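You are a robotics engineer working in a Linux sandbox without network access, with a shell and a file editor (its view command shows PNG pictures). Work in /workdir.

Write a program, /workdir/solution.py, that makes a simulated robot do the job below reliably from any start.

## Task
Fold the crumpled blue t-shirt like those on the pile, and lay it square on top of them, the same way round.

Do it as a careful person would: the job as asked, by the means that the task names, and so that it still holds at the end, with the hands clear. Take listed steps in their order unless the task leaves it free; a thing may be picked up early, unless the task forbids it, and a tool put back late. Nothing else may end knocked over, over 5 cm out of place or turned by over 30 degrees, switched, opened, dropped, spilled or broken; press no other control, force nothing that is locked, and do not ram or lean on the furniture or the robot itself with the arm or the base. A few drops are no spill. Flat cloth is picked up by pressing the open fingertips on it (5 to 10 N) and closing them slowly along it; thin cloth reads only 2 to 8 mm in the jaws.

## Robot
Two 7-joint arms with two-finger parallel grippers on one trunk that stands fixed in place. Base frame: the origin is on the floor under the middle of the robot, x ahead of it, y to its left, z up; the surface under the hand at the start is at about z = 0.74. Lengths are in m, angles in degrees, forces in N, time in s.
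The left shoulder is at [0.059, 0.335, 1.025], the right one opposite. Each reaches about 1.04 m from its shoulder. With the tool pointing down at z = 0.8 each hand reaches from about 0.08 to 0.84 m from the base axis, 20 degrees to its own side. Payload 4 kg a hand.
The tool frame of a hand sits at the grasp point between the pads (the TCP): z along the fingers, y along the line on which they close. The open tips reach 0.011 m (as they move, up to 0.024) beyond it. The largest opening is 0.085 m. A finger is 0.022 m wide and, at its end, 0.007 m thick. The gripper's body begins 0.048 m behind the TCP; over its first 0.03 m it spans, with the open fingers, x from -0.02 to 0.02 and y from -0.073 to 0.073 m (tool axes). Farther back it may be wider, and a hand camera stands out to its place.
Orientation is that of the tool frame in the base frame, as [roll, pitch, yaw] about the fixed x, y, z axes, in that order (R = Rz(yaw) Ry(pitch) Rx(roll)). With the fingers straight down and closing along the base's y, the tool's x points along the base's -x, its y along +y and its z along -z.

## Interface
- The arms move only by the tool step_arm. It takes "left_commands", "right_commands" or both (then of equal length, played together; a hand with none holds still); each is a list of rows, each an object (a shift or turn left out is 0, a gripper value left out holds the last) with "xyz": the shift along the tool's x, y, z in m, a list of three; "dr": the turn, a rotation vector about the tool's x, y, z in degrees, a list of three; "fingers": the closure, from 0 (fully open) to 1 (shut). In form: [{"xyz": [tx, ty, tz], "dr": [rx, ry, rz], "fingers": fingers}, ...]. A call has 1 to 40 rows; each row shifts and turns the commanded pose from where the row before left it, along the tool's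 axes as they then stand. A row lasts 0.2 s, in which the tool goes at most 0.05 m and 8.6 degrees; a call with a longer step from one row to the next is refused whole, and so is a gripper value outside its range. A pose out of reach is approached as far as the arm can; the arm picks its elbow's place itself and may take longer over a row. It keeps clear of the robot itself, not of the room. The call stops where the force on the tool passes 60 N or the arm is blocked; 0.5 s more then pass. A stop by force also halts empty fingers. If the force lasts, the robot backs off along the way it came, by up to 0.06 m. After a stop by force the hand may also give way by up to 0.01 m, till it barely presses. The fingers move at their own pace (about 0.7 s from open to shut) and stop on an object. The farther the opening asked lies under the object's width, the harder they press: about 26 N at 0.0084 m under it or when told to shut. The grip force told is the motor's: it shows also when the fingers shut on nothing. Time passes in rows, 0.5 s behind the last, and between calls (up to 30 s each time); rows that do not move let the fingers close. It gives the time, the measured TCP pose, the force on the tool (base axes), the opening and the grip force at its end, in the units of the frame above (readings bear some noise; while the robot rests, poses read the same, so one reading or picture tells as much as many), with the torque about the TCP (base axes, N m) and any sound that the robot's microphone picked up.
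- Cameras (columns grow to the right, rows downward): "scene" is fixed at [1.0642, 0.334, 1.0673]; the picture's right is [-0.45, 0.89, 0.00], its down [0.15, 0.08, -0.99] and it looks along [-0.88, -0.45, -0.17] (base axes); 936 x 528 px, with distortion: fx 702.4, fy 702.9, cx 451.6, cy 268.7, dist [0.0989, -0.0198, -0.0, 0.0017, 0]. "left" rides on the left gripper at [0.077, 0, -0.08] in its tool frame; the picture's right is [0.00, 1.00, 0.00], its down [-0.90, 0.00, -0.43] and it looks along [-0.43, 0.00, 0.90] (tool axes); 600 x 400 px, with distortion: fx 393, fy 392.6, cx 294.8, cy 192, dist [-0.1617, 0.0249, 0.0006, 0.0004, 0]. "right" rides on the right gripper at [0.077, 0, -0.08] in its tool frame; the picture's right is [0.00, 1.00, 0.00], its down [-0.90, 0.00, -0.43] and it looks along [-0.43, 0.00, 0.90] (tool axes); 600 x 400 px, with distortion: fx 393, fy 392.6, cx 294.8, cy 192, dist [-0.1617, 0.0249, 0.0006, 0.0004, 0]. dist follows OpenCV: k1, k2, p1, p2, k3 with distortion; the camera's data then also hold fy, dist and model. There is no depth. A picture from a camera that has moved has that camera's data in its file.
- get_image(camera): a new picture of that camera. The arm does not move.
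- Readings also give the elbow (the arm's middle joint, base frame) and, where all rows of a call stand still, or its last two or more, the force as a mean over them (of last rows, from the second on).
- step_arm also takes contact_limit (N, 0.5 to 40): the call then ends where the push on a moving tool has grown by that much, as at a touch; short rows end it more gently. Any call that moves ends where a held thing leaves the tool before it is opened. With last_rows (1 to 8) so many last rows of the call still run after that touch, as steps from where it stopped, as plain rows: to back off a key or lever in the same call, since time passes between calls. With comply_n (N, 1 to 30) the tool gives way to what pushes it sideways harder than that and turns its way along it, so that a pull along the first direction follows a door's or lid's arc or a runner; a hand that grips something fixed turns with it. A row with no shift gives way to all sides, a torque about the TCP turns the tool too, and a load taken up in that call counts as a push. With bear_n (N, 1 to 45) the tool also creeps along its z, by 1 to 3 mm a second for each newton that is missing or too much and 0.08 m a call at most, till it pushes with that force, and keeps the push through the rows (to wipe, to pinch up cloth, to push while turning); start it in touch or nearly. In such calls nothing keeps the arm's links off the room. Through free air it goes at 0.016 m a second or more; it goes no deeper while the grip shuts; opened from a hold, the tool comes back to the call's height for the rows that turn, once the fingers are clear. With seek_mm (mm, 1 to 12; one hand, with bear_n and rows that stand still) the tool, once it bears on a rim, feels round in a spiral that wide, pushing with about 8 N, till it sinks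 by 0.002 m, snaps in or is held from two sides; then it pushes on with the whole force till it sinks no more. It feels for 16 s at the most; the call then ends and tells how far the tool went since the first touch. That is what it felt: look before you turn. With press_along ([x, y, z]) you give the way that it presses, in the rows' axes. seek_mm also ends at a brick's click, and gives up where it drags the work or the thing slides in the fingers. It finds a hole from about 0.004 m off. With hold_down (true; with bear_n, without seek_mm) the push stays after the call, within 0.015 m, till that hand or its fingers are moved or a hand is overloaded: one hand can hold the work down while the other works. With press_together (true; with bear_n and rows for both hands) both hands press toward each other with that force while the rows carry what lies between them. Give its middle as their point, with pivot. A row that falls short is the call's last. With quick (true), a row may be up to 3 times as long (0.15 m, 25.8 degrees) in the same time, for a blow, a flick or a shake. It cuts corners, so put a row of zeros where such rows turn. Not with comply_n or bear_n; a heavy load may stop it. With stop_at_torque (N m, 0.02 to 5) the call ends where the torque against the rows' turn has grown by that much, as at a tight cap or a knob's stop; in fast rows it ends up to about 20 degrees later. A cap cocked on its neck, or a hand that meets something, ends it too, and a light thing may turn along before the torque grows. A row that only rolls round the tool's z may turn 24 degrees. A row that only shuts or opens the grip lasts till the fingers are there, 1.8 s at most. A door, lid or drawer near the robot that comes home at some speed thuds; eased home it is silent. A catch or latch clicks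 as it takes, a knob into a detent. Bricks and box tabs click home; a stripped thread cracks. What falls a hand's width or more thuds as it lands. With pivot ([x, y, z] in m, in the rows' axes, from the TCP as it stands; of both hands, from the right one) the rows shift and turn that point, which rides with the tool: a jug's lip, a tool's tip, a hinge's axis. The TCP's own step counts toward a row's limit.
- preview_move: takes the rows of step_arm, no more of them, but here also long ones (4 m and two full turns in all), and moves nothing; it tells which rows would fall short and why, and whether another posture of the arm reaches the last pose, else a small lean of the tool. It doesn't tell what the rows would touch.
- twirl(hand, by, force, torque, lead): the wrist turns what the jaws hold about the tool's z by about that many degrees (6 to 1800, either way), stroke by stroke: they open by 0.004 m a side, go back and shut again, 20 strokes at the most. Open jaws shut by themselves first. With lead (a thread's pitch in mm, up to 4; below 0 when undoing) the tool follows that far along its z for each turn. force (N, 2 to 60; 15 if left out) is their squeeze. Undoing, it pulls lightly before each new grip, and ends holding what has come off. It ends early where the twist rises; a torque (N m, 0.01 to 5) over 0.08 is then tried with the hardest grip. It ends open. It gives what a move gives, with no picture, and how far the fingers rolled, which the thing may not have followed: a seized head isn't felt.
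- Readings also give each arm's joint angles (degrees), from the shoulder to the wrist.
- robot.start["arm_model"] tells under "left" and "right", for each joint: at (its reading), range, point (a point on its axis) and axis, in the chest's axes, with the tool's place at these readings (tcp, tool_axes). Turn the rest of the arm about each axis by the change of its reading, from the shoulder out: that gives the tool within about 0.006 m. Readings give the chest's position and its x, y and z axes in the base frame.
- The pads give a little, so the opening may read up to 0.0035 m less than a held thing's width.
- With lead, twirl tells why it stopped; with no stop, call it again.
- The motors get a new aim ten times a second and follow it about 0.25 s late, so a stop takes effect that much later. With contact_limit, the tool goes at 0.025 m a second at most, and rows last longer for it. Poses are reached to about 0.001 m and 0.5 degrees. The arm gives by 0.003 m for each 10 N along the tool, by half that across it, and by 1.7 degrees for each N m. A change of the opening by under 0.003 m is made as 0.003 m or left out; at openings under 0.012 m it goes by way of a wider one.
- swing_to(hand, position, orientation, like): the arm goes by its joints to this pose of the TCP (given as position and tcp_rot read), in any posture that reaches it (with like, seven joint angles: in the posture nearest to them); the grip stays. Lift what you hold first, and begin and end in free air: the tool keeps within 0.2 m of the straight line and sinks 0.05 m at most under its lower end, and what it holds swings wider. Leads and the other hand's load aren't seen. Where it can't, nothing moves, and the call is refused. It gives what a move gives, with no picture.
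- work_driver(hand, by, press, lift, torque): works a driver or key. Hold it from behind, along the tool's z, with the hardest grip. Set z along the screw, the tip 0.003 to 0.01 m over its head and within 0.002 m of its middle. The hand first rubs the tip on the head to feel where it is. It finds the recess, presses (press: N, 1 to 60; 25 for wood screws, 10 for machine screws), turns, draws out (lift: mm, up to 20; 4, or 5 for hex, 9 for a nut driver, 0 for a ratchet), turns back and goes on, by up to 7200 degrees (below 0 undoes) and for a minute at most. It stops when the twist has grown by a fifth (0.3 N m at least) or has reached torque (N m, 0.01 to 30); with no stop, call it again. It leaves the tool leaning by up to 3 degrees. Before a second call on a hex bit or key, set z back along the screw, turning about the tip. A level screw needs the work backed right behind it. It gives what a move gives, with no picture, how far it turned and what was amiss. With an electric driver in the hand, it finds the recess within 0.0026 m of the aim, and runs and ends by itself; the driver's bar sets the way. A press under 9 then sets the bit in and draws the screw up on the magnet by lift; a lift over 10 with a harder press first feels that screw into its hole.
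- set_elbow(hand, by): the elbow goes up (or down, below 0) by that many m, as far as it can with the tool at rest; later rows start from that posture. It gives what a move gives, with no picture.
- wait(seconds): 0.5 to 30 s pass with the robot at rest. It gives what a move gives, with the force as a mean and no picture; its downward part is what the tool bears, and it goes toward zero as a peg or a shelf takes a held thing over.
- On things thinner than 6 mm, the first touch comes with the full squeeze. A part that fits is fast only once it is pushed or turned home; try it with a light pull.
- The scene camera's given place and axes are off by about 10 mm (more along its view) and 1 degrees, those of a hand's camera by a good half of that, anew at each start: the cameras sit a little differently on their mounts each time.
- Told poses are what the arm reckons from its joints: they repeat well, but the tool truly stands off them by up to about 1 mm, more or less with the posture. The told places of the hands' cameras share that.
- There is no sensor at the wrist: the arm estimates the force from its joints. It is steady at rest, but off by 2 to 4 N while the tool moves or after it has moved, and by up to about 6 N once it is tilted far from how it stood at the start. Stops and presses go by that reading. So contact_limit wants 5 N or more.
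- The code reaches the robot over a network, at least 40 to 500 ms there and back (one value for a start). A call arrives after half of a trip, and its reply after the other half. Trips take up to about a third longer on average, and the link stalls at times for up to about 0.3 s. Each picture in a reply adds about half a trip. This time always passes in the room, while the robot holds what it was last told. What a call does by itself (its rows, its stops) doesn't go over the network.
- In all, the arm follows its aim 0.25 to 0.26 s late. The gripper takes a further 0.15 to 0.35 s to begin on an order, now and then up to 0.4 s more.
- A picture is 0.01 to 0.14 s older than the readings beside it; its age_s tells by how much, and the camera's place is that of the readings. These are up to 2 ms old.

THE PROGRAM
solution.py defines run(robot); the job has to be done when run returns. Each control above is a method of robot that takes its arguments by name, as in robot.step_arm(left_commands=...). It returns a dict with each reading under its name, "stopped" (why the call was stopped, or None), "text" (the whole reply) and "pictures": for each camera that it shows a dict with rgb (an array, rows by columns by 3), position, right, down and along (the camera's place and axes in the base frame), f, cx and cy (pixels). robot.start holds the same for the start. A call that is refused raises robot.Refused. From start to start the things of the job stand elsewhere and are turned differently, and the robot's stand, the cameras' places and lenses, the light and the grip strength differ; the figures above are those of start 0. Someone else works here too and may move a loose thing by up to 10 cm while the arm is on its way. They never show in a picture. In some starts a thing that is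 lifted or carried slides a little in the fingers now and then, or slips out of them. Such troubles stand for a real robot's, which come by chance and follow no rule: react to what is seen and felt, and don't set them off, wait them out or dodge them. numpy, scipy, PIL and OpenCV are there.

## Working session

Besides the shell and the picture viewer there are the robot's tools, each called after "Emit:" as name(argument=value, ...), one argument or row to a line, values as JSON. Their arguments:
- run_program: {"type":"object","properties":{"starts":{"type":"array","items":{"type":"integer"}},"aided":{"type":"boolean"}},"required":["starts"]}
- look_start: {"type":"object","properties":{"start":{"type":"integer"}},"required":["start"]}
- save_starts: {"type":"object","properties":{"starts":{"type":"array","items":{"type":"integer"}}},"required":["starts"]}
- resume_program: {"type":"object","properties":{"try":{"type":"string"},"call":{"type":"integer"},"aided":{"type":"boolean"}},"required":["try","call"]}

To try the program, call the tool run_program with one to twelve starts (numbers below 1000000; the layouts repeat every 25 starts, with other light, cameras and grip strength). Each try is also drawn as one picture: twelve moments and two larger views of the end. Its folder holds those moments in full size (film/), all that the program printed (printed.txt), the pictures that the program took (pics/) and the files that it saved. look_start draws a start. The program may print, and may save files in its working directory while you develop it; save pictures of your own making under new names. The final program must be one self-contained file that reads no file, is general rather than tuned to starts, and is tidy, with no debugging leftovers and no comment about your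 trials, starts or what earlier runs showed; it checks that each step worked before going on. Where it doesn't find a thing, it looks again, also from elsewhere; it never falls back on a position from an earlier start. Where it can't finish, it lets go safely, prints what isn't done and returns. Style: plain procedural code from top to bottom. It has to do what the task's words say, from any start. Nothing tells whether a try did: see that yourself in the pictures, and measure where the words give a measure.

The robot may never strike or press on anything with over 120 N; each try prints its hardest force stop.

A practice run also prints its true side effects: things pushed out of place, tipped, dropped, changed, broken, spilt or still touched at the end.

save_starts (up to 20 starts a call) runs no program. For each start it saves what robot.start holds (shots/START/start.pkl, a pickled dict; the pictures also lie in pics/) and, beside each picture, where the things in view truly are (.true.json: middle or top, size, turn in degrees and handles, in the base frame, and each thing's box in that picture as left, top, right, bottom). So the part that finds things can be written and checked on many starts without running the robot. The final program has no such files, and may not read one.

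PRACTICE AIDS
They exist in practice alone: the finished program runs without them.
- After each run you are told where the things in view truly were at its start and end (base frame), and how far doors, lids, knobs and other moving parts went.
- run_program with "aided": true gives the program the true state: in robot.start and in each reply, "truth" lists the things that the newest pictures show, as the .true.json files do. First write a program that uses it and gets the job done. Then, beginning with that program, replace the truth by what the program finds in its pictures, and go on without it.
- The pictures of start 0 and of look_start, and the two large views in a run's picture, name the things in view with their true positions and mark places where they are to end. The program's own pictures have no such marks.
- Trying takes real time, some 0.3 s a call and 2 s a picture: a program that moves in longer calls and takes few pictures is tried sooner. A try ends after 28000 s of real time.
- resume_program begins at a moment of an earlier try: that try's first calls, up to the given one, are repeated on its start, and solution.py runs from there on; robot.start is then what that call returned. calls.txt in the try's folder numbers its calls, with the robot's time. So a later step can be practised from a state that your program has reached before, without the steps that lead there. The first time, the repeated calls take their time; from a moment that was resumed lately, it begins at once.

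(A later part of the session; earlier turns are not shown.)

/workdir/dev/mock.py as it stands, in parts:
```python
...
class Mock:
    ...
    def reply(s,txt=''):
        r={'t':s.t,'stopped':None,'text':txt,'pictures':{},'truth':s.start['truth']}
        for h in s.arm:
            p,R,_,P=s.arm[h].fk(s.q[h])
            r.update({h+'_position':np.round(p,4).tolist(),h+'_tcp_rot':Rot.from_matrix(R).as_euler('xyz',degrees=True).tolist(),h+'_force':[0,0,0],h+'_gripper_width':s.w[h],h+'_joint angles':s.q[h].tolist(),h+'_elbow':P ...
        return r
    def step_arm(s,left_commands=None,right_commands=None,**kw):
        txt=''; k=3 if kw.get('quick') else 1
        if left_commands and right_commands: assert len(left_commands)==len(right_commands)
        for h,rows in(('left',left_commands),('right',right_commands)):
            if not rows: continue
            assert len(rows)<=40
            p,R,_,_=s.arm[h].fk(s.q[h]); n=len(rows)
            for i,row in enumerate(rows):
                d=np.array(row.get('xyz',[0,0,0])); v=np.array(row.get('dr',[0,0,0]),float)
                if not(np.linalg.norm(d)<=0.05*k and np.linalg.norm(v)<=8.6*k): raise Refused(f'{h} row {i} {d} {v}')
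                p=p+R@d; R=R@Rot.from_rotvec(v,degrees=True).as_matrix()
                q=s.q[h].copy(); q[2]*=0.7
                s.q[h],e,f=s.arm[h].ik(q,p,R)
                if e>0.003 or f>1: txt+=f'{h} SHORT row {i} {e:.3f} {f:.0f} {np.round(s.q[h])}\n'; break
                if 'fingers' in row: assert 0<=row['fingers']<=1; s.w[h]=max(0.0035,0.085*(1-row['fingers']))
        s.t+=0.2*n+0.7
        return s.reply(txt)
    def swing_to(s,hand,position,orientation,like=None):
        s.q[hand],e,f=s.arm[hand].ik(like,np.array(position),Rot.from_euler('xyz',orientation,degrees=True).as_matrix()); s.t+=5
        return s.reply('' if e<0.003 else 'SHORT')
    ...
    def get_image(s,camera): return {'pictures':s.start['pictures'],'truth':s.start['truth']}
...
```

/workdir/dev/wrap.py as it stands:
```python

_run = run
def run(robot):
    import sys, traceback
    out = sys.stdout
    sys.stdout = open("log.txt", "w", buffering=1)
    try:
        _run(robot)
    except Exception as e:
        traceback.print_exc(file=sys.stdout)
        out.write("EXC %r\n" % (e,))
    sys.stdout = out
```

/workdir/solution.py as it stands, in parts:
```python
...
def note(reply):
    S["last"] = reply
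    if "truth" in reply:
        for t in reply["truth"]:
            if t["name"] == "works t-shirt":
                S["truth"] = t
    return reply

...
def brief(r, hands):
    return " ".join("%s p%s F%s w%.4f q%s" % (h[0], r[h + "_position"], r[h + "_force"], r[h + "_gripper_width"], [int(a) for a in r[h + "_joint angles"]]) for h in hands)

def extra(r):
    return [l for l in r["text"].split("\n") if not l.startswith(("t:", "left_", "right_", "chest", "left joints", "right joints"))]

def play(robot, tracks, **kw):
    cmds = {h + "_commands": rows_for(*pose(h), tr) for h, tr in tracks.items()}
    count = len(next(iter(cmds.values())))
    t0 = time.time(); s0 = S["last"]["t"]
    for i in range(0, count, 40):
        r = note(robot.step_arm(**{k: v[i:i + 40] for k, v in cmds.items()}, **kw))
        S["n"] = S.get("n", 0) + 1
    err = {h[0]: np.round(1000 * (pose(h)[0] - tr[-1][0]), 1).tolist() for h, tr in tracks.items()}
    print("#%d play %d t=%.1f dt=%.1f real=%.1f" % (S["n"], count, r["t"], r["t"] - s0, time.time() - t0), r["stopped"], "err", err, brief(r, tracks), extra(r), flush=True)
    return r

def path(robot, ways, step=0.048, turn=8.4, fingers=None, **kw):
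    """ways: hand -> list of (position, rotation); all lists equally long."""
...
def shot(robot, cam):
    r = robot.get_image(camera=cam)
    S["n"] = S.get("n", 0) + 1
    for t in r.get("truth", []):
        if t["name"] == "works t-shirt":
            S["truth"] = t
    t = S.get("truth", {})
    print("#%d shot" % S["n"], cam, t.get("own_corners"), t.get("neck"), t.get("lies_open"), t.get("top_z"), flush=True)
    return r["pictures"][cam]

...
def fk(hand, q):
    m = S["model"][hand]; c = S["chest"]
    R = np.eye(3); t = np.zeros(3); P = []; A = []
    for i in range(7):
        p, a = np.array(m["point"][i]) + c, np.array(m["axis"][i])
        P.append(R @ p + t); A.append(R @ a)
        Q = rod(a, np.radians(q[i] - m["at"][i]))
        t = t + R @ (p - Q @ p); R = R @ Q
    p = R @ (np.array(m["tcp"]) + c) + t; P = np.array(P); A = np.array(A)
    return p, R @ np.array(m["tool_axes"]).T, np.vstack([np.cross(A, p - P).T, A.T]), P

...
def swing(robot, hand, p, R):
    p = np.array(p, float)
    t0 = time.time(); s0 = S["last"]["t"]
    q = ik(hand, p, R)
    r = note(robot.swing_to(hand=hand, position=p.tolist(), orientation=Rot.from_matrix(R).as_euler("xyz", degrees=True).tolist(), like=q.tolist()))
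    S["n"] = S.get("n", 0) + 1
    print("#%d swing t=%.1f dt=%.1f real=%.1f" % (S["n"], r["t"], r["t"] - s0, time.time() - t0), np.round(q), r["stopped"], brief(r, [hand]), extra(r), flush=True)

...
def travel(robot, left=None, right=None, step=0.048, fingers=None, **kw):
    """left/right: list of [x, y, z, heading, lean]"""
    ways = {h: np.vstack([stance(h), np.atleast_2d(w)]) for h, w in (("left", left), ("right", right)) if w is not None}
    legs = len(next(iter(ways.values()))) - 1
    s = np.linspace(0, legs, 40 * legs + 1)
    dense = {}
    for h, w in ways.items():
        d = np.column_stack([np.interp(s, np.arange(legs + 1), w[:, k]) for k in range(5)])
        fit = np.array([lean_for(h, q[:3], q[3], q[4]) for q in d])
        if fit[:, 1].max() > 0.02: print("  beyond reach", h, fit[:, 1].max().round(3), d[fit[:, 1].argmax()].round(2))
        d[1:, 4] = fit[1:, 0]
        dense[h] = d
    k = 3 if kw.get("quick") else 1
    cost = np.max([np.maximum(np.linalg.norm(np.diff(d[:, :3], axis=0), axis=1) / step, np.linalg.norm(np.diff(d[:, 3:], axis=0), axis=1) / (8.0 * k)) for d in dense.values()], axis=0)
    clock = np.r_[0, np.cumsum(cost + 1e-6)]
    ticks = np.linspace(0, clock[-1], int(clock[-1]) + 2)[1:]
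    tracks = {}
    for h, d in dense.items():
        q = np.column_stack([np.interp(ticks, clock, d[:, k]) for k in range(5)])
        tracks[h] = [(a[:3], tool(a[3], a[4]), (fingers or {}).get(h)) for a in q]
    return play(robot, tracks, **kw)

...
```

View /workdir/dev/m.png

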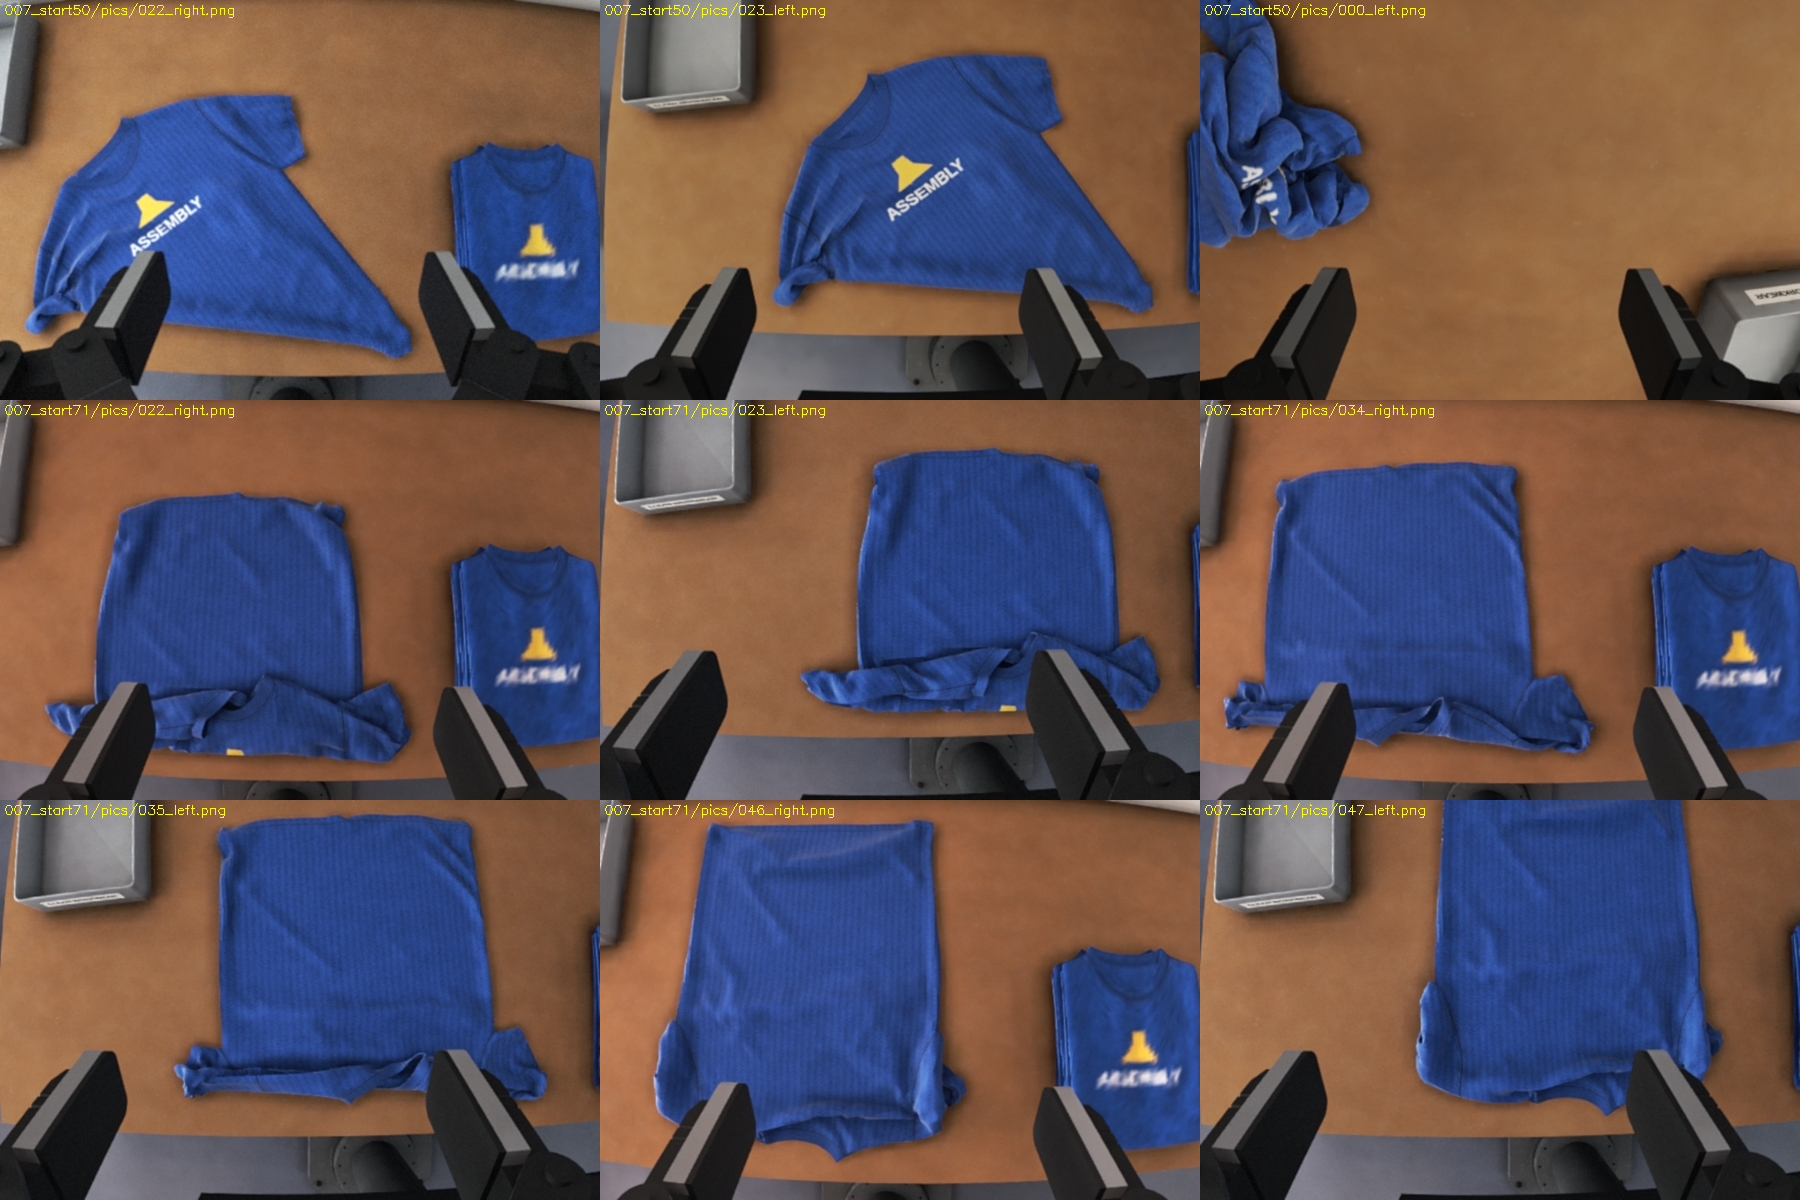

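```bash
cd /workdir/dev; cat > lib1.py <<'E'
import time, sys, os
import numpy as np
import cv2
from scipy import ndimage
from scipy.spatial.transform import Rotation as Rot

HANDS = ("left", "right")
S = {"n": 0}
SH = {"left": np.array([0.059, 0.335, 1.025]), "right": np.array([0.059, -0.335, 1.025])}
DOWN = np.diag([1.0, -1.0, -1.0])
TABLE = 0.74
RES = 0.002
X0, X1, Y0, Y1 = 0.05, 1.2, -1.15, 1.25

def variant():
    return int(os.getcwd().split("start")[-1].split("_")[0])

def note(reply):
    S["last"] = reply
    for t in reply.get("truth", []):
        if t["name"] == "works t-shirt":
            S["truth"] = t
    return reply

def pose(hand):
    r = S["last"]
    return np.array(r[hand + "_position"], float), Rot.from_euler("xyz", r[hand + "_tcp_rot"], degrees=True).as_matrix()

def brief(r, hands):
    return " ".join("%s p%s F%s w%.4f q%s" % (h[0], r[h + "_position"], r[h + "_force"], r[h + "_gripper_width"], [int(a) for a in r[h + "_joint angles"]]) for h in hands)

def extra(r):
    return [l for l in r["text"].split("\n") if not l.startswith(("t:", "left_", "right_", "chest", "left joints", "right joints"))]

def attitude(yaw, tx, ty):
    return (Rot.from_rotvec([ty, -tx, 0], degrees=True) * Rot.from_euler("z", yaw, degrees=True)).as_matrix() @ DOWN

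def stance(hand):
    p, R = pose(hand)
    side = np.hypot(R[0, 2], R[1, 2])
    tilt = R[:2, 2] / max(side, 1e-9) * np.degrees(np.arctan2(side, -R[2, 2]))
    B = attitude(0, *tilt).T @ R
    return np.r_[p, np.degrees(np.arctan2(-B[1, 0], B[0, 0])), tilt]

def azimuth(hand, p):
    return np.degrees(np.arctan2(p[1] - SH[hand][1], p[0] - SH[hand][0]))

def within_reach(hand, st):
    """The stance, tilted toward or away from the shoulder as far as the arm needs, and by how much it still misses."""
    d = st[:3] - SH[hand]
    more = np.arange(-50, 121, 0.5)
    tilt = st[4:] + more[:, None] * d[:2] / np.linalg.norm(d[:2])
    size = np.radians(np.linalg.norm(tilt, axis=1)) + 1e-9
    z = np.column_stack([np.radians(tilt) * (np.sin(size) / size)[:, None], -np.cos(size)])
    w = d - 0.31 * z
    n = np.linalg.norm(w, axis=1)
    u = w / n[:, None]
    a = np.arccos(np.clip((n * n + 0.314 ** 2 - 0.421 ** 2) / (2 * n * 0.314), -1, 1))
    up = np.array([0, 0, 1.0]) - u * u[:, 2:]
    up /= np.linalg.norm(up, axis=1)[:, None]
    bend = np.degrees(np.arccos(np.clip(((u * np.cos(a)[:, None] - up * np.sin(a)[:, None]) * z).sum(1), -1, 1)))
    steep = np.degrees(size) - (55 + 350 * max(st[2] - TABLE - 0.04, 0))
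    miss = np.maximum(n - 0.705, 0) + np.maximum(0.28 - n, 0) + 0.005 * np.maximum(bend - 106, 0) + 0.02 * np.maximum(steep, 0)
    k = np.argmin(3000 * miss + np.abs(more))
    return np.r_[st[:4], tilt[k]], miss[k]

def play(robot, tracks, **kw):
    cmds = {}
    for h, track in tracks.items():
        p, R = pose(h)
        cmds[h + "_commands"] = rows = []
        for q, Q, f in track:
            rows.append({"xyz": (R.T @ (q - p)).tolist(), "dr": Rot.from_matrix(R.T @ Q).as_rotvec(degrees=True).tolist()})
            if f is not None:
                rows[-1]["fingers"] = float(f)
            p, R = q, Q
    t0 = time.time(); s0 = S["last"]["t"]
    r = note(robot.step_arm(**cmds, **kw))
    S["n"] += 1
    err = {h[0]: np.round(1000 * (pose(h)[0] - tr[-1][0]), 1).tolist() for h, tr in tracks.items()}
    print("#%d play %d t=%.1f dt=%.1f real=%.1f" % (S["n"], len(rows), r["t"], r["t"] - s0, time.time() - t0), r["stopped"], "err", err, brief(r, tracks), extra(r), flush=True)
    return r

def full(w):
    return np.r_[w, np.zeros(6 - len(w))]

def travel(robot, ways, step=0.048, fingers=None, **kw):
    """ways: hand -> list of [x, y, z, yaw, tilt x, tilt y]"""
    legs = len(next(iter(ways.values())))
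    s = np.linspace(0, legs, 30 * legs + 1)
    dense = {}
    for h, w in ways.items():
        w = np.vstack([stance(h)] + [full(a) for a in w])
        d = np.column_stack([np.interp(s, np.arange(legs + 1), w[:, k]) for k in range(6)])
        fit = [within_reach(h, q) for q in d[1:]]
        worst = max(fit, key=lambda f: f[1])
        if worst[1] > 0.015: print("  beyond reach", h, worst[1].round(3), worst[0].round(2))
        dense[h] = np.vstack([d[0]] + [f[0] for f in fit])
    turn = 24.0 if kw.get("quick") else 8.0
    pace = np.repeat(np.broadcast_to(step, legs), 30)
    cost = np.max([np.maximum(np.linalg.norm(np.diff(d[:, :3], axis=0), axis=1) / pace, Rot.from_matrix([attitude(*a[3:]).T @ attitude(*b[3:]) for a, b in zip(d, d[1:])]).magnitude() / np.radians(turn)) for d in dense.values()], axis=0)
    clock = np.r_[0, np.cumsum(cost + 1e-6)]
    ticks = np.linspace(0, clock[-1], int(clock[-1]) + 2)[1:]
    tracks = {}
    for h, d in dense.items():
        q = np.column_stack([np.interp(ticks, clock, d[:, k]) for k in range(6)])
        tracks[h] = [(a[:3], attitude(*a[3:]), (fingers or {}).get(h)) for a in q]
    done = 0
    while done < len(ticks):
        part = {}
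        for h, tr in tracks.items():
            part[h] = tr[done:done + 39]
            if done:
                part[h] = [tr[done - 1]] + part[h]
        r = play(robot, part, **kw)
        done += 39
        if r["stopped"]:
            break
    return r

def rod(a, t):
    K = np.array([[0, -a[2], a[1]], [a[2], 0, -a[0]], [-a[1], a[0], 0]])
    return np.eye(3) + np.sin(t) * K + (1 - np.cos(t)) * K @ K

def fk(hand, q):
    m = S["model"][hand]; c = S["chest"]
    R = np.eye(3); t = np.zeros(3); P = []; A = []
    for i in range(7):
        p, a = np.array(m["point"][i]) + c, np.array(m["axis"][i])
        P.append(R @ p + t); A.append(R @ a)
        Q = rod(a, np.radians(q[i] - m["at"][i]))
        t = t + R @ (p - Q @ p); R = R @ Q
    p = R @ (np.array(m["tcp"]) + c) + t; P = np.array(P); A = np.array(A)
    return p, R @ np.array(m["tool_axes"]).T, np.vstack([np.cross(A, p - P).T, A.T]), P

def ik(hand, p, R):
    az = azimuth(hand, p - 0.31 * R[:, 2])
    q = np.array([-az if hand == "left" else az, 20, 0, 80, 0, 60, 0.0])
    for _ in range(60):
        a, B, J, _ = fk(hand, q)
        e = np.r_[p - a, Rot.from_matrix(R @ B.T).as_rotvec()]
        if np.abs(e).max() < 1e-3: break
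        J[:, 2] = 0
        dq = np.degrees(J.T @ np.linalg.solve(J @ J.T + 1e-3 * np.eye(6), e))
        q = q + dq * min(1, 15 / np.abs(dq).max())
        q[3] = max(q[3], 5)
    return q

def swing(robot, hand, st):
    st = within_reach(hand, full(st))[0]
    p, R = st[:3], attitude(*st[3:])
    t0 = time.time(); s0 = S["last"]["t"]
    q = ik(hand, p, R)
    r = note(robot.swing_to(hand=hand, position=p.tolist(), orientation=Rot.from_matrix(R).as_euler("xyz", degrees=True).tolist(), like=q.tolist()))
    S["n"] += 1
    print("#%d swing t=%.1f dt=%.1f real=%.1f" % (S["n"], r["t"], r["t"] - s0, time.time() - t0), np.round(q), r["stopped"], brief(r, [hand]), extra(r), flush=True)

def shot(robot, cam):
    r = robot.get_image(camera=cam)
    S["n"] += 1
    for t in r.get("truth", []):
        if t["name"] == "works t-shirt":
            S["truth"] = t
    t = S.get("truth", {})
    print("#%d shot" % S["n"], cam, t.get("own_corners"), t.get("neck"), t.get("lies_open"), t.get("top_z"), t.get("corners"), flush=True)
    return r["pictures"][cam]

def project(pic, P):
    d = P - pic["position"]
    z = d @ pic["along"]
    x, y = d @ pic["right"] / np.maximum(z, 1e-3), d @ pic["down"] / np.maximum(z, 1e-3)
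    k1, k2, p1, p2, k3 = pic["dist"]
    r2 = x * x + y * y
    g = 1 + k1 * r2 + k2 * r2 ** 2 + k3 * r2 ** 3
    u = pic["f"] * (x * g + 2 * p1 * x * y + p2 * (r2 + 2 * x * x)) + pic["cx"]
    v = pic["fy"] * (y * g + p1 * (r2 + 2 * y * y) + 2 * p2 * x * y) + pic["cy"]
    h, w = pic["rgb"].shape[:2]
    return u, v, (z > 0.02) & (r2 < 1.6) & (u >= 0) & (u <= w - 1) & (v >= 0) & (v <= h - 1)

GX, GY = np.meshgrid(np.arange(X1, X0, -RES), np.arange(Y1, Y0, -RES), indexing="ij")

def to_cell(xy):
    xy = np.asarray(xy, float)
    return np.stack([(Y1 - xy[..., 1]) / RES, (X1 - xy[..., 0]) / RES], axis=-1)

def to_xy(cell):
    cell = np.asarray(cell, float)
    return np.stack([X1 - cell[..., 1] * RES, Y1 - cell[..., 0] * RES], axis=-1)

def plan_view(pics, z):
    """The pictures as one map of the plane at height z, with blue-ness."""
    P = np.dstack([GX, GY, np.full_like(GX, z)])
    out = np.zeros(GX.shape + (3,), np.uint8)
    best = np.full(GX.shape, np.inf)
    for pic in pics:
        u, v, ok = project(pic, P)
        im = cv2.remap(pic["rgb"], u.astype("f"), v.astype("f"), cv2.INTER_LINEAR)
        d = P - pic["position"]
        plain = (np.abs(blueness(im)) < 0.15) & (v > 0.55 * pic["rgb"].shape[0])
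        plain = cv2.dilate(cv2.morphologyEx(plain.astype(np.uint8), cv2.MORPH_OPEN, np.ones((7, 7))), np.ones((13, 13)))
        cost = (d * d).sum(2) / np.abs(d[..., 2]) + 3 * plain
        use = ok & (cost < best)
        out[use], best[use] = im[use], cost[use]
    return out

def blueness(im):
    im = cv2.GaussianBlur(im.astype(np.float32), (0, 0), 0.8)
    return (im[..., 2] - im[..., 0]) / (im[..., 2] + im[..., 0] + 30)

def cloth_mask(im):
    b = blueness(im)
    sure = b > 0.25
    m = (b > 0.05) & (cv2.dilate(sure.astype(np.uint8), np.ones((3, 3))) > 0)
    return ndimage.binary_fill_holes(cv2.morphologyEx(m.astype(np.uint8), cv2.MORPH_OPEN, np.ones((3, 3))))

def outline(mask):
    c = max(cv2.findContours(mask.astype(np.uint8), cv2.RETR_EXTERNAL, cv2.CHAIN_APPROX_NONE)[0], key=cv2.contourArea)
    return to_xy(c[:, 0])

def pinch(robot, spots, opening=0.5, press=7, top=0.745, closing=(1.0,), hover=0.08):
    """spots: hand -> (xy, yaw)"""
    ways = {}
    for h, (xy, yaw) in spots.items():
        st = within_reach(h, full([*xy, top + 0.04, yaw]))[0]
        lean = np.hypot(*st[4:])
        if lean > 6:
            st[3] = azimuth(h, xy)
        st[:3] = np.array([*xy, top + 0.008 + 0.011 * np.sin(np.radians(lean))]) - 0.022 * attitude(*st[3:])[:, 2]
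        ways[h] = [st + [0, 0, hover, 0, 0, 0], st]
    travel(robot, ways, fingers={h: opening for h in spots})
    fs = [opening] * 6 + list(closing) + [1.0]
    play(robot, {h: [(*pose(h), f) for f in fs] for h in spots}, bear_n=press)

def release(robot, hands, opening=0.6, rise=0.06):
    play(robot, {h: [(*pose(h), opening)] + [(pose(h)[0] + [0, 0, rise * k / 3], pose(h)[1], opening) for k in range(1, 4)] for h in hands})
E
cat > e4.py <<'E'

def look(robot, tag, z=0.745):
    xf, yc = S["xf"], S["yc"]
    travel(robot, {h: [stance(h) * [1, 1, 0, 1, 1, 1] + [0, 0, max(stance(h)[2], 0.95), 0, 0, 0], [xf + 0.24, yc + s * 0.15, 1.36, 0, 30]] for h, s in (("left", 1), ("right", -1))}, fingers={"left": 0, "right": 0})
    pics = [shot(robot, h) for h in HANDS]
    im = plan_view(pics, z)
    cv2.imwrite("o_%03d_%s.png" % (S["n"], tag), im[:, :, ::-1])
    m = cloth_mask(im) & (GY > S["pile"][1] + 0.18) & (GX < xf + 0.76)
    S["mask"] = m
    S["c"] = np.array(S["truth"]["own_corners"])
    return outline(m) if m.any() else None

def inside(p, d=0.02, r=0.05):
    near = S["mask"] & (np.hypot(GX - p[0], GY - p[1]) < r)
    if not near.any():
        return p[:2]
    v = np.array([GX[near].mean(), GY[near].mean()]) - p[:2]
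    return p[:2] + d * v / np.linalg.norm(v)

def spread(robot, most):
    a, b = stance("left"), stance("right")
    d = (a - b) * [1, 1, 0, 0, 0, 0]; n = np.linalg.norm(d); d /= n
    if most > n + 0.005:
        r = travel(robot, {"left": [a + d * (most - n) / 2], "right": [b - d * (most - n) / 2]}, contact_limit=6)
    a, b = stance("left"), stance("right")
    sep = np.linalg.norm((a - b)[:2])
    print("spread", n, sep)
    return sep - 0.02

def lay(robot, most, x0, x1, hang, slide=0.0):
    yc = S["yc"]
    a, b = stance("left"), stance("right")
    sep = np.linalg.norm((a - b)[:2]) - 0.01
    def both(pts):
        return {h: [[x, yc + s * sep / 2, z, 0] for x, z in pts] for h, s in (("left", 1), ("right", -1))}
    top = TABLE + hang + 0.07
    w = both([((a[0] + b[0] + 2 * x0) / 4, top - 0.1), (x0, top)])
    w["left"].insert(0, a + [0, 0, 0.15, 0, 0, 0]); w["right"].insert(0, b + [0, 0, 0.15, 0, 0, 0])
    travel(robot, w)
    sep = spread(robot, most)
    shot(robot, "scene")
    way = np.sign(x1 - x0)
    travel(robot, both([(x0 + way * 0.06, TABLE + hang - 0.03), (x0 + (x1 - x0) * 0.5, TABLE + hang * 0.48), (x1 - way * 0.05, TABLE + 0.07), (x1, TABLE + 0.035)]), step=0.04)
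    release(robot, HANDS)

def shoulders(c, reach=0.19):
    neck = np.array(S["truth"]["neck"][:2])
    i = np.argmin(np.linalg.norm(c - neck, axis=1))
    c = np.roll(c, -i, axis=0)
    d = np.linalg.norm(c - neck, axis=1)
    a, b = c[np.argmax(d > reach)], c[::-1][np.argmax(d[::-1] > reach)]
    a, b = inside(a), inside(b)
    return (a, b) if a[1] > b[1] else (b, a)

def fold(robot, hand, p, q, yaw=0, arch=0.3, top=0.752, **kw):
    pinch(robot, {hand: (p, yaw)}, **kw)
    st = stance(hand); d = np.r_[q - p, 0, 0, 0, 0]; n = np.linalg.norm(d)
    up = np.array([0, 0, 1.0, 0, 0, 0])
    travel(robot, {hand: [st + d * k + up * (arch * n * np.sin(np.pi * k) ** 0.8 + k * (top - 0.742)) for k in (0.1, 0.3, 0.5, 0.7, 0.9, 0.999)]}, step=0.03)
    release(robot, [hand])

def run(robot):
    note(robot.start)
    S["model"] = robot.start["arm_model"]; S["chest"] = np.array(robot.start["chest position"])
    v = (variant() // 25) % 12
    pile = S["pile"] = max((t for t in robot.start["truth"] if t["name"].startswith("folded")), key=lambda t: t["centre"][2])["centre"]
    xf = S["xf"] = pile[0] - 0.24
    yc = S["yc"] = pile[1] + 0.54
    PIN = dict(opening=[0.4, 0.6, 0.7][v % 3], closing=[(1.0,), (0.85, 1.0)][v // 3 % 2])
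    print("variant", v, PIN)
    c = np.array(S["truth"]["own_corners"]); mid = np.array(S["truth"]["centre"][:2])
    swing(robot, "left", [0.42, yc + 0.15, 1.05])
    swing(robot, "right", [0.42, yc - 0.5, 1.1])
    def inward(p, m, d=0.015):
        return p[:2] + d * (m - p[:2]) / np.linalg.norm(m - p[:2])
    pinch(robot, {"left": (inward(c[3], mid), -20)}, opening=0.4, closing=PIN["closing"])
    travel(robot, {"left": [stance("left") + [0.03, 0.03, 0.25, 0, 0, 0], [xf + 0.2, yc - 0.21, 1.53, -40], [xf + 0.2, yc - 0.16, 1.5, -40], [xf + 0.2, yc + 0.29, 1.15, -20, 20]]})
    travel(robot, {"right": [[xf + 0.15, yc - 0.21, 1.1, 20, 25]]})
    shot(robot, "right")
    c = np.array(S["truth"]["own_corners"])
    pinch(robot, {"right": (inward(c[1], c[3, :2]), 10)}, opening=0.4, closing=PIN["closing"])
    lay(robot, 0.76, xf + 0.55, xf + 0.06, 0.45)
    out = look(robot, "first")
    c = S["c"]
    if abs(c[0, 0] - c[1, 0]) < 0.15 and min(c[:2, 0]) > xf + 0.3:
        a, b = (0, 1) if c[0, 1] > c[1, 1] else (1, 0)
        pinch(robot, {"left": (inside(c[a], 0.025), 0), "right": (inside(c[b], 0.025), 0)}, **PIN)
        lay(robot, 0.47, xf + 0.03, xf + 0.68, 0.64)
        out = look(robot, "hem")
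    a, b = shoulders(out)
    pinch(robot, {"left": (a, 0), "right": (b, 0)}, **PIN)
    lay(robot, 0.40, xf + 0.66, xf + 0.05, 0.60)
    out = look(robot, "shoulder")
    # frame of the body
    c = S["c"]; neck = np.array(S["truth"]["neck"][:2]); hem = c[:2, :2].mean(0)
    t = (hem - neck) / np.linalg.norm(hem - neck); s = np.array([-t[1], t[0]])
    T, Sd = (out - neck) @ t, (out - neck) @ s
    print("body", neck, hem, T.min(), T.max(), Sd.min(), Sd.max())
    half = 0.135
    arch = [0.3, 0.45][v // 6]
    for hand, sg in (("left", 1), ("right", -1)):
        k = np.argmax(np.where(T < 0.3, sg * Sd, -1))
        p = inside(out[k]); w = (p - neck) @ s * sg
        fold(robot, hand, p, p - sg * s * 2 * (w - half), arch=arch, top=0.76, **PIN)
        p = inside(max(c[:2], key=lambda a: sg * a[1]), 0.025); w = (p - neck) @ s * sg
        fold(robot, hand, p, p - sg * s * 2 * (w - half), arch=arch, **PIN)
        out2 = look(robot, "side_" + hand)
    T, Sd = (out2 - neck) @ t, (out2 - neck) @ s
    print("strip", T.min(), T.max(), Sd.min(), Sd.max())
    grabs = [inside(out2[np.argmax(sg * Sd - T)], 0.03) for sg in (1, -1)]
    pinch(robot, {"left": (grabs[0], 0), "right": (grabs[1], 0)}, top=0.755, **PIN)
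    st = {h: stance(h) for h in HANDS}
    g = ((grabs[0] + grabs[1]) / 2 - neck) @ t - T.min()
    uf = [0.30, 0.22, 0.10][v % 3]
    length = 0.372 - g
    xs = xf + uf
    pts = [(st["left"][0] + 0.02, 0.85), (xs - 0.06, TABLE + length - 0.02), (xs + 0.05, TABLE + length - 0.03), (xs + 0.55 * length, TABLE + 0.65 * length), (xs + length - 0.03, TABLE + 0.1), (xs + length, TABLE + 0.045)]
    travel(robot, {h: [[x, st[h][1], z, 0] for x, z in pts] for h in HANDS}, step=0.03)
    release(robot, HANDS)
    out = look(robot, "folded", 0.755)
    lo, hi = np.percentile(out, [4, 96], axis=0)
    print("package", lo, hi, hi - lo)
    off = [0.16, 0.09, 0.0][v % 3]
    ctr = (lo + hi) / 2
    p = np.array([ctr[0] - off, lo[1] + 0.02])
    pinch(robot, {"right": (p, 0)}, top=0.76, **PIN)
    q = p + np.array(pile[:2]) - ctr
    st = stance("right")
    high = [0.845, 0.90][v // 6]
    first = p + (q - p) * 0.1
    travel(robot, {"right": [[*first, high, 0], [*(q + (p - q) * 0.12), high, 0], [*q, 0.832, 0]]}, step=0.025)
    release(robot, ["right"])
    S["yc"] = pile[1] + 0.3
    look(robot, "end", 0.81)
E
cat lib1.py e4.py wrap.py > ../solution.py; cd ..; python3 dev/mock.py 0 25; tail -20 /tmp/mock/x_start0/log.txt | cut -c1-200
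```

```text
23:#20 right SHORT row 20 0.020 0 [  36.   68.   96.   20.   23.  -12. -142.]', '']
26:#21 left SHORT row 1 0.009 0 [ 13.  68. -69.   2.  76.   2. -22.]', '']
23:#20 right SHORT row 20 0.020 0 [  36.   68.   96.   20.   23.  -12. -142.]', '']
26:#21 left SHORT row 1 0.009 0 [ 13.  68. -69.   2.  76.   2. -22.]', '']
0 t=141
25 t=141
#46 play 4 t=105.9 dt=1.5 real=0.0 None err {'r': [0.0, 0.0, -0.0]} r p[0.229, 0.1051, 0.846] F[0, 0, 0] w0.0340 q[68, 34, 0, 98, 0, 46, -68] ['']
#47 play 14 t=109.4 dt=3.5 real=0.0 None err {'l': [0.0, 0.0, 0.0], 'r': [0.0, -0.0, 0.0]} l p[0.539, 0.25, 1.36] F[0, 0, 0] w0.0850 q[13, 11, 0, 40, 6, 98, -10] r p[0.539, -0.05, 1.36] F[0, 0, 0] w0.
#48 shot left [[0.459, -0.029, 0.742], [0.496, -0.126, 0.741], [0.623, -0.007, 0.741], [0.364, -0.054, 0.741]] [0.544, 0.011, 0.742] 0.16 0.843 [[0.629, -0.133, 0.766], [0.608, 0.108, 0.742], [0.377, 
#49 shot right [[0.459, -0.029, 0.742], [0.496, -0.126, 0.741], [0.623, -0.007, 0.741], [0.364, -0.054, 0.741]] [0.544, 0.011, 0.742] 0.16 0.843 [[0.629, -0.133, 0.766], [0.608, 0.108, 0.742], [0.377,
strip -0.11680663707481356 0.16875783539021183 -0.1273125045136606 0.16303064712174314
#50 play 14 t=112.9 dt=3.5 real=0.0 None err {'l': [-0.0, 0.0, 0.0], 'r': [-0.0, -0.0, 0.0]} l p[0.6509, -0.0193, 0.785] F[0, 0, 0] w0.0510 q[30, 66, -1, 40, 1, 72, -30] r p[0.5375, 0.076, 0.785] F[0,
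#51 play 8 t=115.2 dt=2.3 real=0.0 None err {'l': [0.0, 0.0, 0.0], 'r': [0.0, 0.0, 0.0]} l p[0.6509, -0.0193, 0.785] F[0, 0, 0] w0.0035 q[30, 66, 0, 40, 0, 72, -30] r p[0.5375, 0.076, 0.785] F[0, 0, 0
#52 play 28 t=121.5 dt=6.3 real=0.0 None err {'l': [-0.0, 0.0, 0.0], 'r': [-0.0, 0.0, 0.0]} l p[0.8982, -0.0193, 0.785] F[0, 0, 0] w0.0035 q[22, 75, 0, 35, 0, 26, -22] r p[0.8982, 0.076, 0.785] F[0, 0
#53 play 4 t=123.0 dt=1.5 real=0.0 None err {'l': [0.0, 0.0, 0.0], 'r': [0.0, 0.0, 0.0]} l p[0.8982, -0.0193, 0.845] F[0, 0, 0] w0.0340 q[22, 71, 0, 34, 0, 32, -22] r p[0.8982, 0.076, 0.845] F[0, 0, 0
#54 play 15 t=126.7 dt=3.7 real=0.0 None err {'l': [0.0, 0.0, 0.0], 'r': [0.0, -0.0, 0.0]} l p[0.539, 0.25, 1.36] F[0, 0, 0] w0.0850 q[14, 11, 1, 41, 6, 98, -10] r p[0.539, -0.05, 1.36] F[0, 0, 0] w0.
#55 shot left [[0.459, -0.029, 0.742], [0.496, -0.126, 0.741], [0.623, -0.007, 0.741], [0.364, -0.054, 0.741]] [0.544, 0.011, 0.742] 0.16 0.843 [[0.629, -0.133, 0.766], [0.608, 0.108, 0.742], [0.377, 
#56 shot right [[0.459, -0.029, 0.742], [0.496, -0.126, 0.741], [0.623, -0.007, 0.741], [0.364, -0.054, 0.741]] [0.544, 0.011, 0.742] 0.16 0.843 [[0.629, -0.133, 0.766], [0.608, 0.108, 0.742], [0.377,
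package [ 0.382 -0.15 ] [0.67  0.108] [0.288 0.258]
#57 play 13 t=130.0 dt=3.3 real=0.0 None err {'r': [0.0, 0.0, 0.0]} r p[0.366, -0.13, 0.79] F[0, 0, 0] w0.0510 q[32, 32, 0, 121, 0, 26, -33] ['']
#58 play 8 t=132.3 dt=2.3 real=0.0 None err {'r': [0.0, 0.0, 0.0]} r p[0.366, -0.13, 0.79] F[0, 0, 0] w0.0035 q[32, 32, 0, 121, 0, 26, -33] ['']
#59 play 18 t=136.6 dt=4.3 real=0.0 None err {'r': [0.0, 0.0, 0.0]} r p[0.379, -0.549, 0.832] F[0, 0, 0] w0.0035 q[-34, 28, 0, 115, 0, 36, 35] ['']
#60 play 4 t=138.1 dt=1.5 real=0.0 None err {'r': [0.0, 0.0, 0.0]} r p[0.379, -0.549, 0.892] F[0, 0, 0] w0.0340 q[-34, 21, 0, 111, 0, 47, 34] ['']
#61 play 12 t=141.2 dt=3.1 real=0.0 None err {'l': [0.0, 0.0, 0.0], 'r': [0.0, 0.0, 0.0]} l p[0.539, 0.01, 1.36] F[0, 0, 0] w0.0850 q[45, 20, 0, 34, 22, 91, -38] r p[0.539, -0.29, 1.36] F[0, 0, 0] w0.
#62 shot left [[0.459, -0.029, 0.742], [0.496, -0.126, 0.741], [0.623, -0.007, 0.741], [0.364, -0.054, 0.741]] [0.544, 0.011, 0.742] 0.16 0.843 [[0.629, -0.133, 0.766], [0.608, 0.108, 0.742], [0.377, 
#63 shot right [[0.459, -0.029, 0.742], [0.496, -0.126, 0.741], [0.623, -0.007, 0.741], [0.364, -0.054, 0.741]] [0.544, 0.011, 0.742] 0.16 0.843 [[0.629, -0.133, 0.766], [0.608, 0.108, 0.742], [0.377,
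```

```bash
cd /workdir/dev; python3 - <<'E'
s=open('lib1.py').read()
old=s[s.index("    bend = np.degrees(np.arccos(np.clip(((u * np.cos(a)"):s.index("    k = np.argmin(3000 * miss")]
new='''    ahead, below = (z * u).sum(1), -(z * up).sum(1)
    bend = np.degrees(np.arctan2(below, ahead) - a)
    steep = np.degrees(size) - (55 + 350 * max(st[2] - TABLE - 0.04, 0))
    miss = np.maximum(n - 0.71, 0) + np.maximum(0.28 - n, 0) + 0.005 * np.maximum(np.abs(bend - 59) - 47, 0) + 0.02 * np.maximum(steep, 0)
'''
s=s.replace(old,new)
open('lib1.py','w').write(s)
s=open('e4.py').read()
s=s.replace('''    top = TABLE + hang + 0.07
''','''    top = TABLE + hang + 0.05
    while max(within_reach(h, full(w[0]))[1] for h, w in both([(x0, top)]).items()) > 0.001:
        x0 += 0.01 * np.sign(0.6 - x0)
    print("lay from", x0)
''').replace("lay(robot, 0.40, xf + 0.66, xf + 0.05, 0.60)","lay(robot, 0.40, xf + 0.66, xf + 0.03, 0.60)").replace("lay(robot, 0.47, xf + 0.03, xf + 0.68, 0.64)","lay(robot, 0.47, xf, xf + 0.66, 0.64)")
open('e4.py','w').write(s)
E
cat lib1.py e4.py wrap.py > ../solution.py; cd ..; python3 dev/mock.py 0 25; grep -n "lay from\|beyond" /tmp/mock/x_start0/log.txt | cut -c1-200; python3 - <<'E'
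import sys; sys.path.insert(0,'/workdir/dev')
from lib1 import *
for x in (0.2,0.25,0.3,0.35,0.9,0.95,1.0):
    for z in (0.77,1.1,1.42):
        st,m=within_reach('left',full([x,0.33,z])); print(x,z,st[4:].round(),round(m,3),end=' | ')
    print()
E
```

```text
26:#21 right SHORT row 2 0.005 0 [ 39.  64.  45.   5. -18.  12. -53.]', '']
26:#21 right SHORT row 2 0.005 0 [ 39.  64.  45.   5. -18.  12. -53.]', '']
0 t=140
25 t=140
11:lay from 0.8490000000000001
23:lay from 0.869
25:  beyond reach right 0.08 [ 0.87  0.3   1.39 -0.   87.43 49.29]
29:  beyond reach right 0.024 [8.600e-01 2.100e-01 1.390e+00 1.000e-02 8.623e+01 4.807e+01]
0.2 0.77 [-26.   1.] 0.0 | 0.2 1.1 [0. 0.] 0.0 | 0.2 1.42 [27. -1.] 0.094 | 
0.25 0.77 [-16.   0.] 0.0 | 0.25 1.1 [0. 0.] 0.0 | 0.25 1.42 [38. -1.] 0.006 | 
0.3 0.77 [-6.  0.] 0.0 | 0.3 1.1 [0. 0.] 0.0 | 0.3 1.42 [36. -1.] 0.0 | 
0.35 0.77 [0. 0.] 0.0 | 0.35 1.1 [0. 0.] 0.0 | 0.35 1.42 [34. -1.] 0.0 | 
0.9 0.77 [25. -0.] 0.0 | 0.9 1.1 [41. -0.] 0.0 | 0.9 1.42 [77. -0.] 0.0 | 
0.95 0.77 [36. -0.] 0.0 | 0.95 1.1 [50. -0.] 0.0 | 0.95 1.42 [88. -0.] 0.0 | 
1.0 0.77 [49. -0.] 0.0 | 1.0 1.1 [60. -0.] 0.0 | 1.0 1.42 [97. -1.] 0.017 | 
```

```bash
cd /workdir/dev; python3 - <<'E'
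s=open('lib1.py').read()
s=s.replace("closing=(1.0,), hover","closing=1, hover").replace("list(closing) + [1.0]","list(np.linspace(opening, 1, closing + 1)[1:]) + [1.0]")
open('lib1.py','w').write(s)
s=open('e4.py').read()
s=s.replace("closing=[(1.0,), (0.85, 1.0)][v // 3 % 2]","closing=[1, 3][v // 3 % 2]")
open('e4.py','w').write(s)
E
cat lib1.py e4.py wrap.py > ../solution.py; cd ..; python3 dev/mock.py 75
```

```text
26:#21 right SHORT row 2 0.007 0 [ 38.  65.  67.   2. -39.  15. -54.]', '']
75 t=144
```

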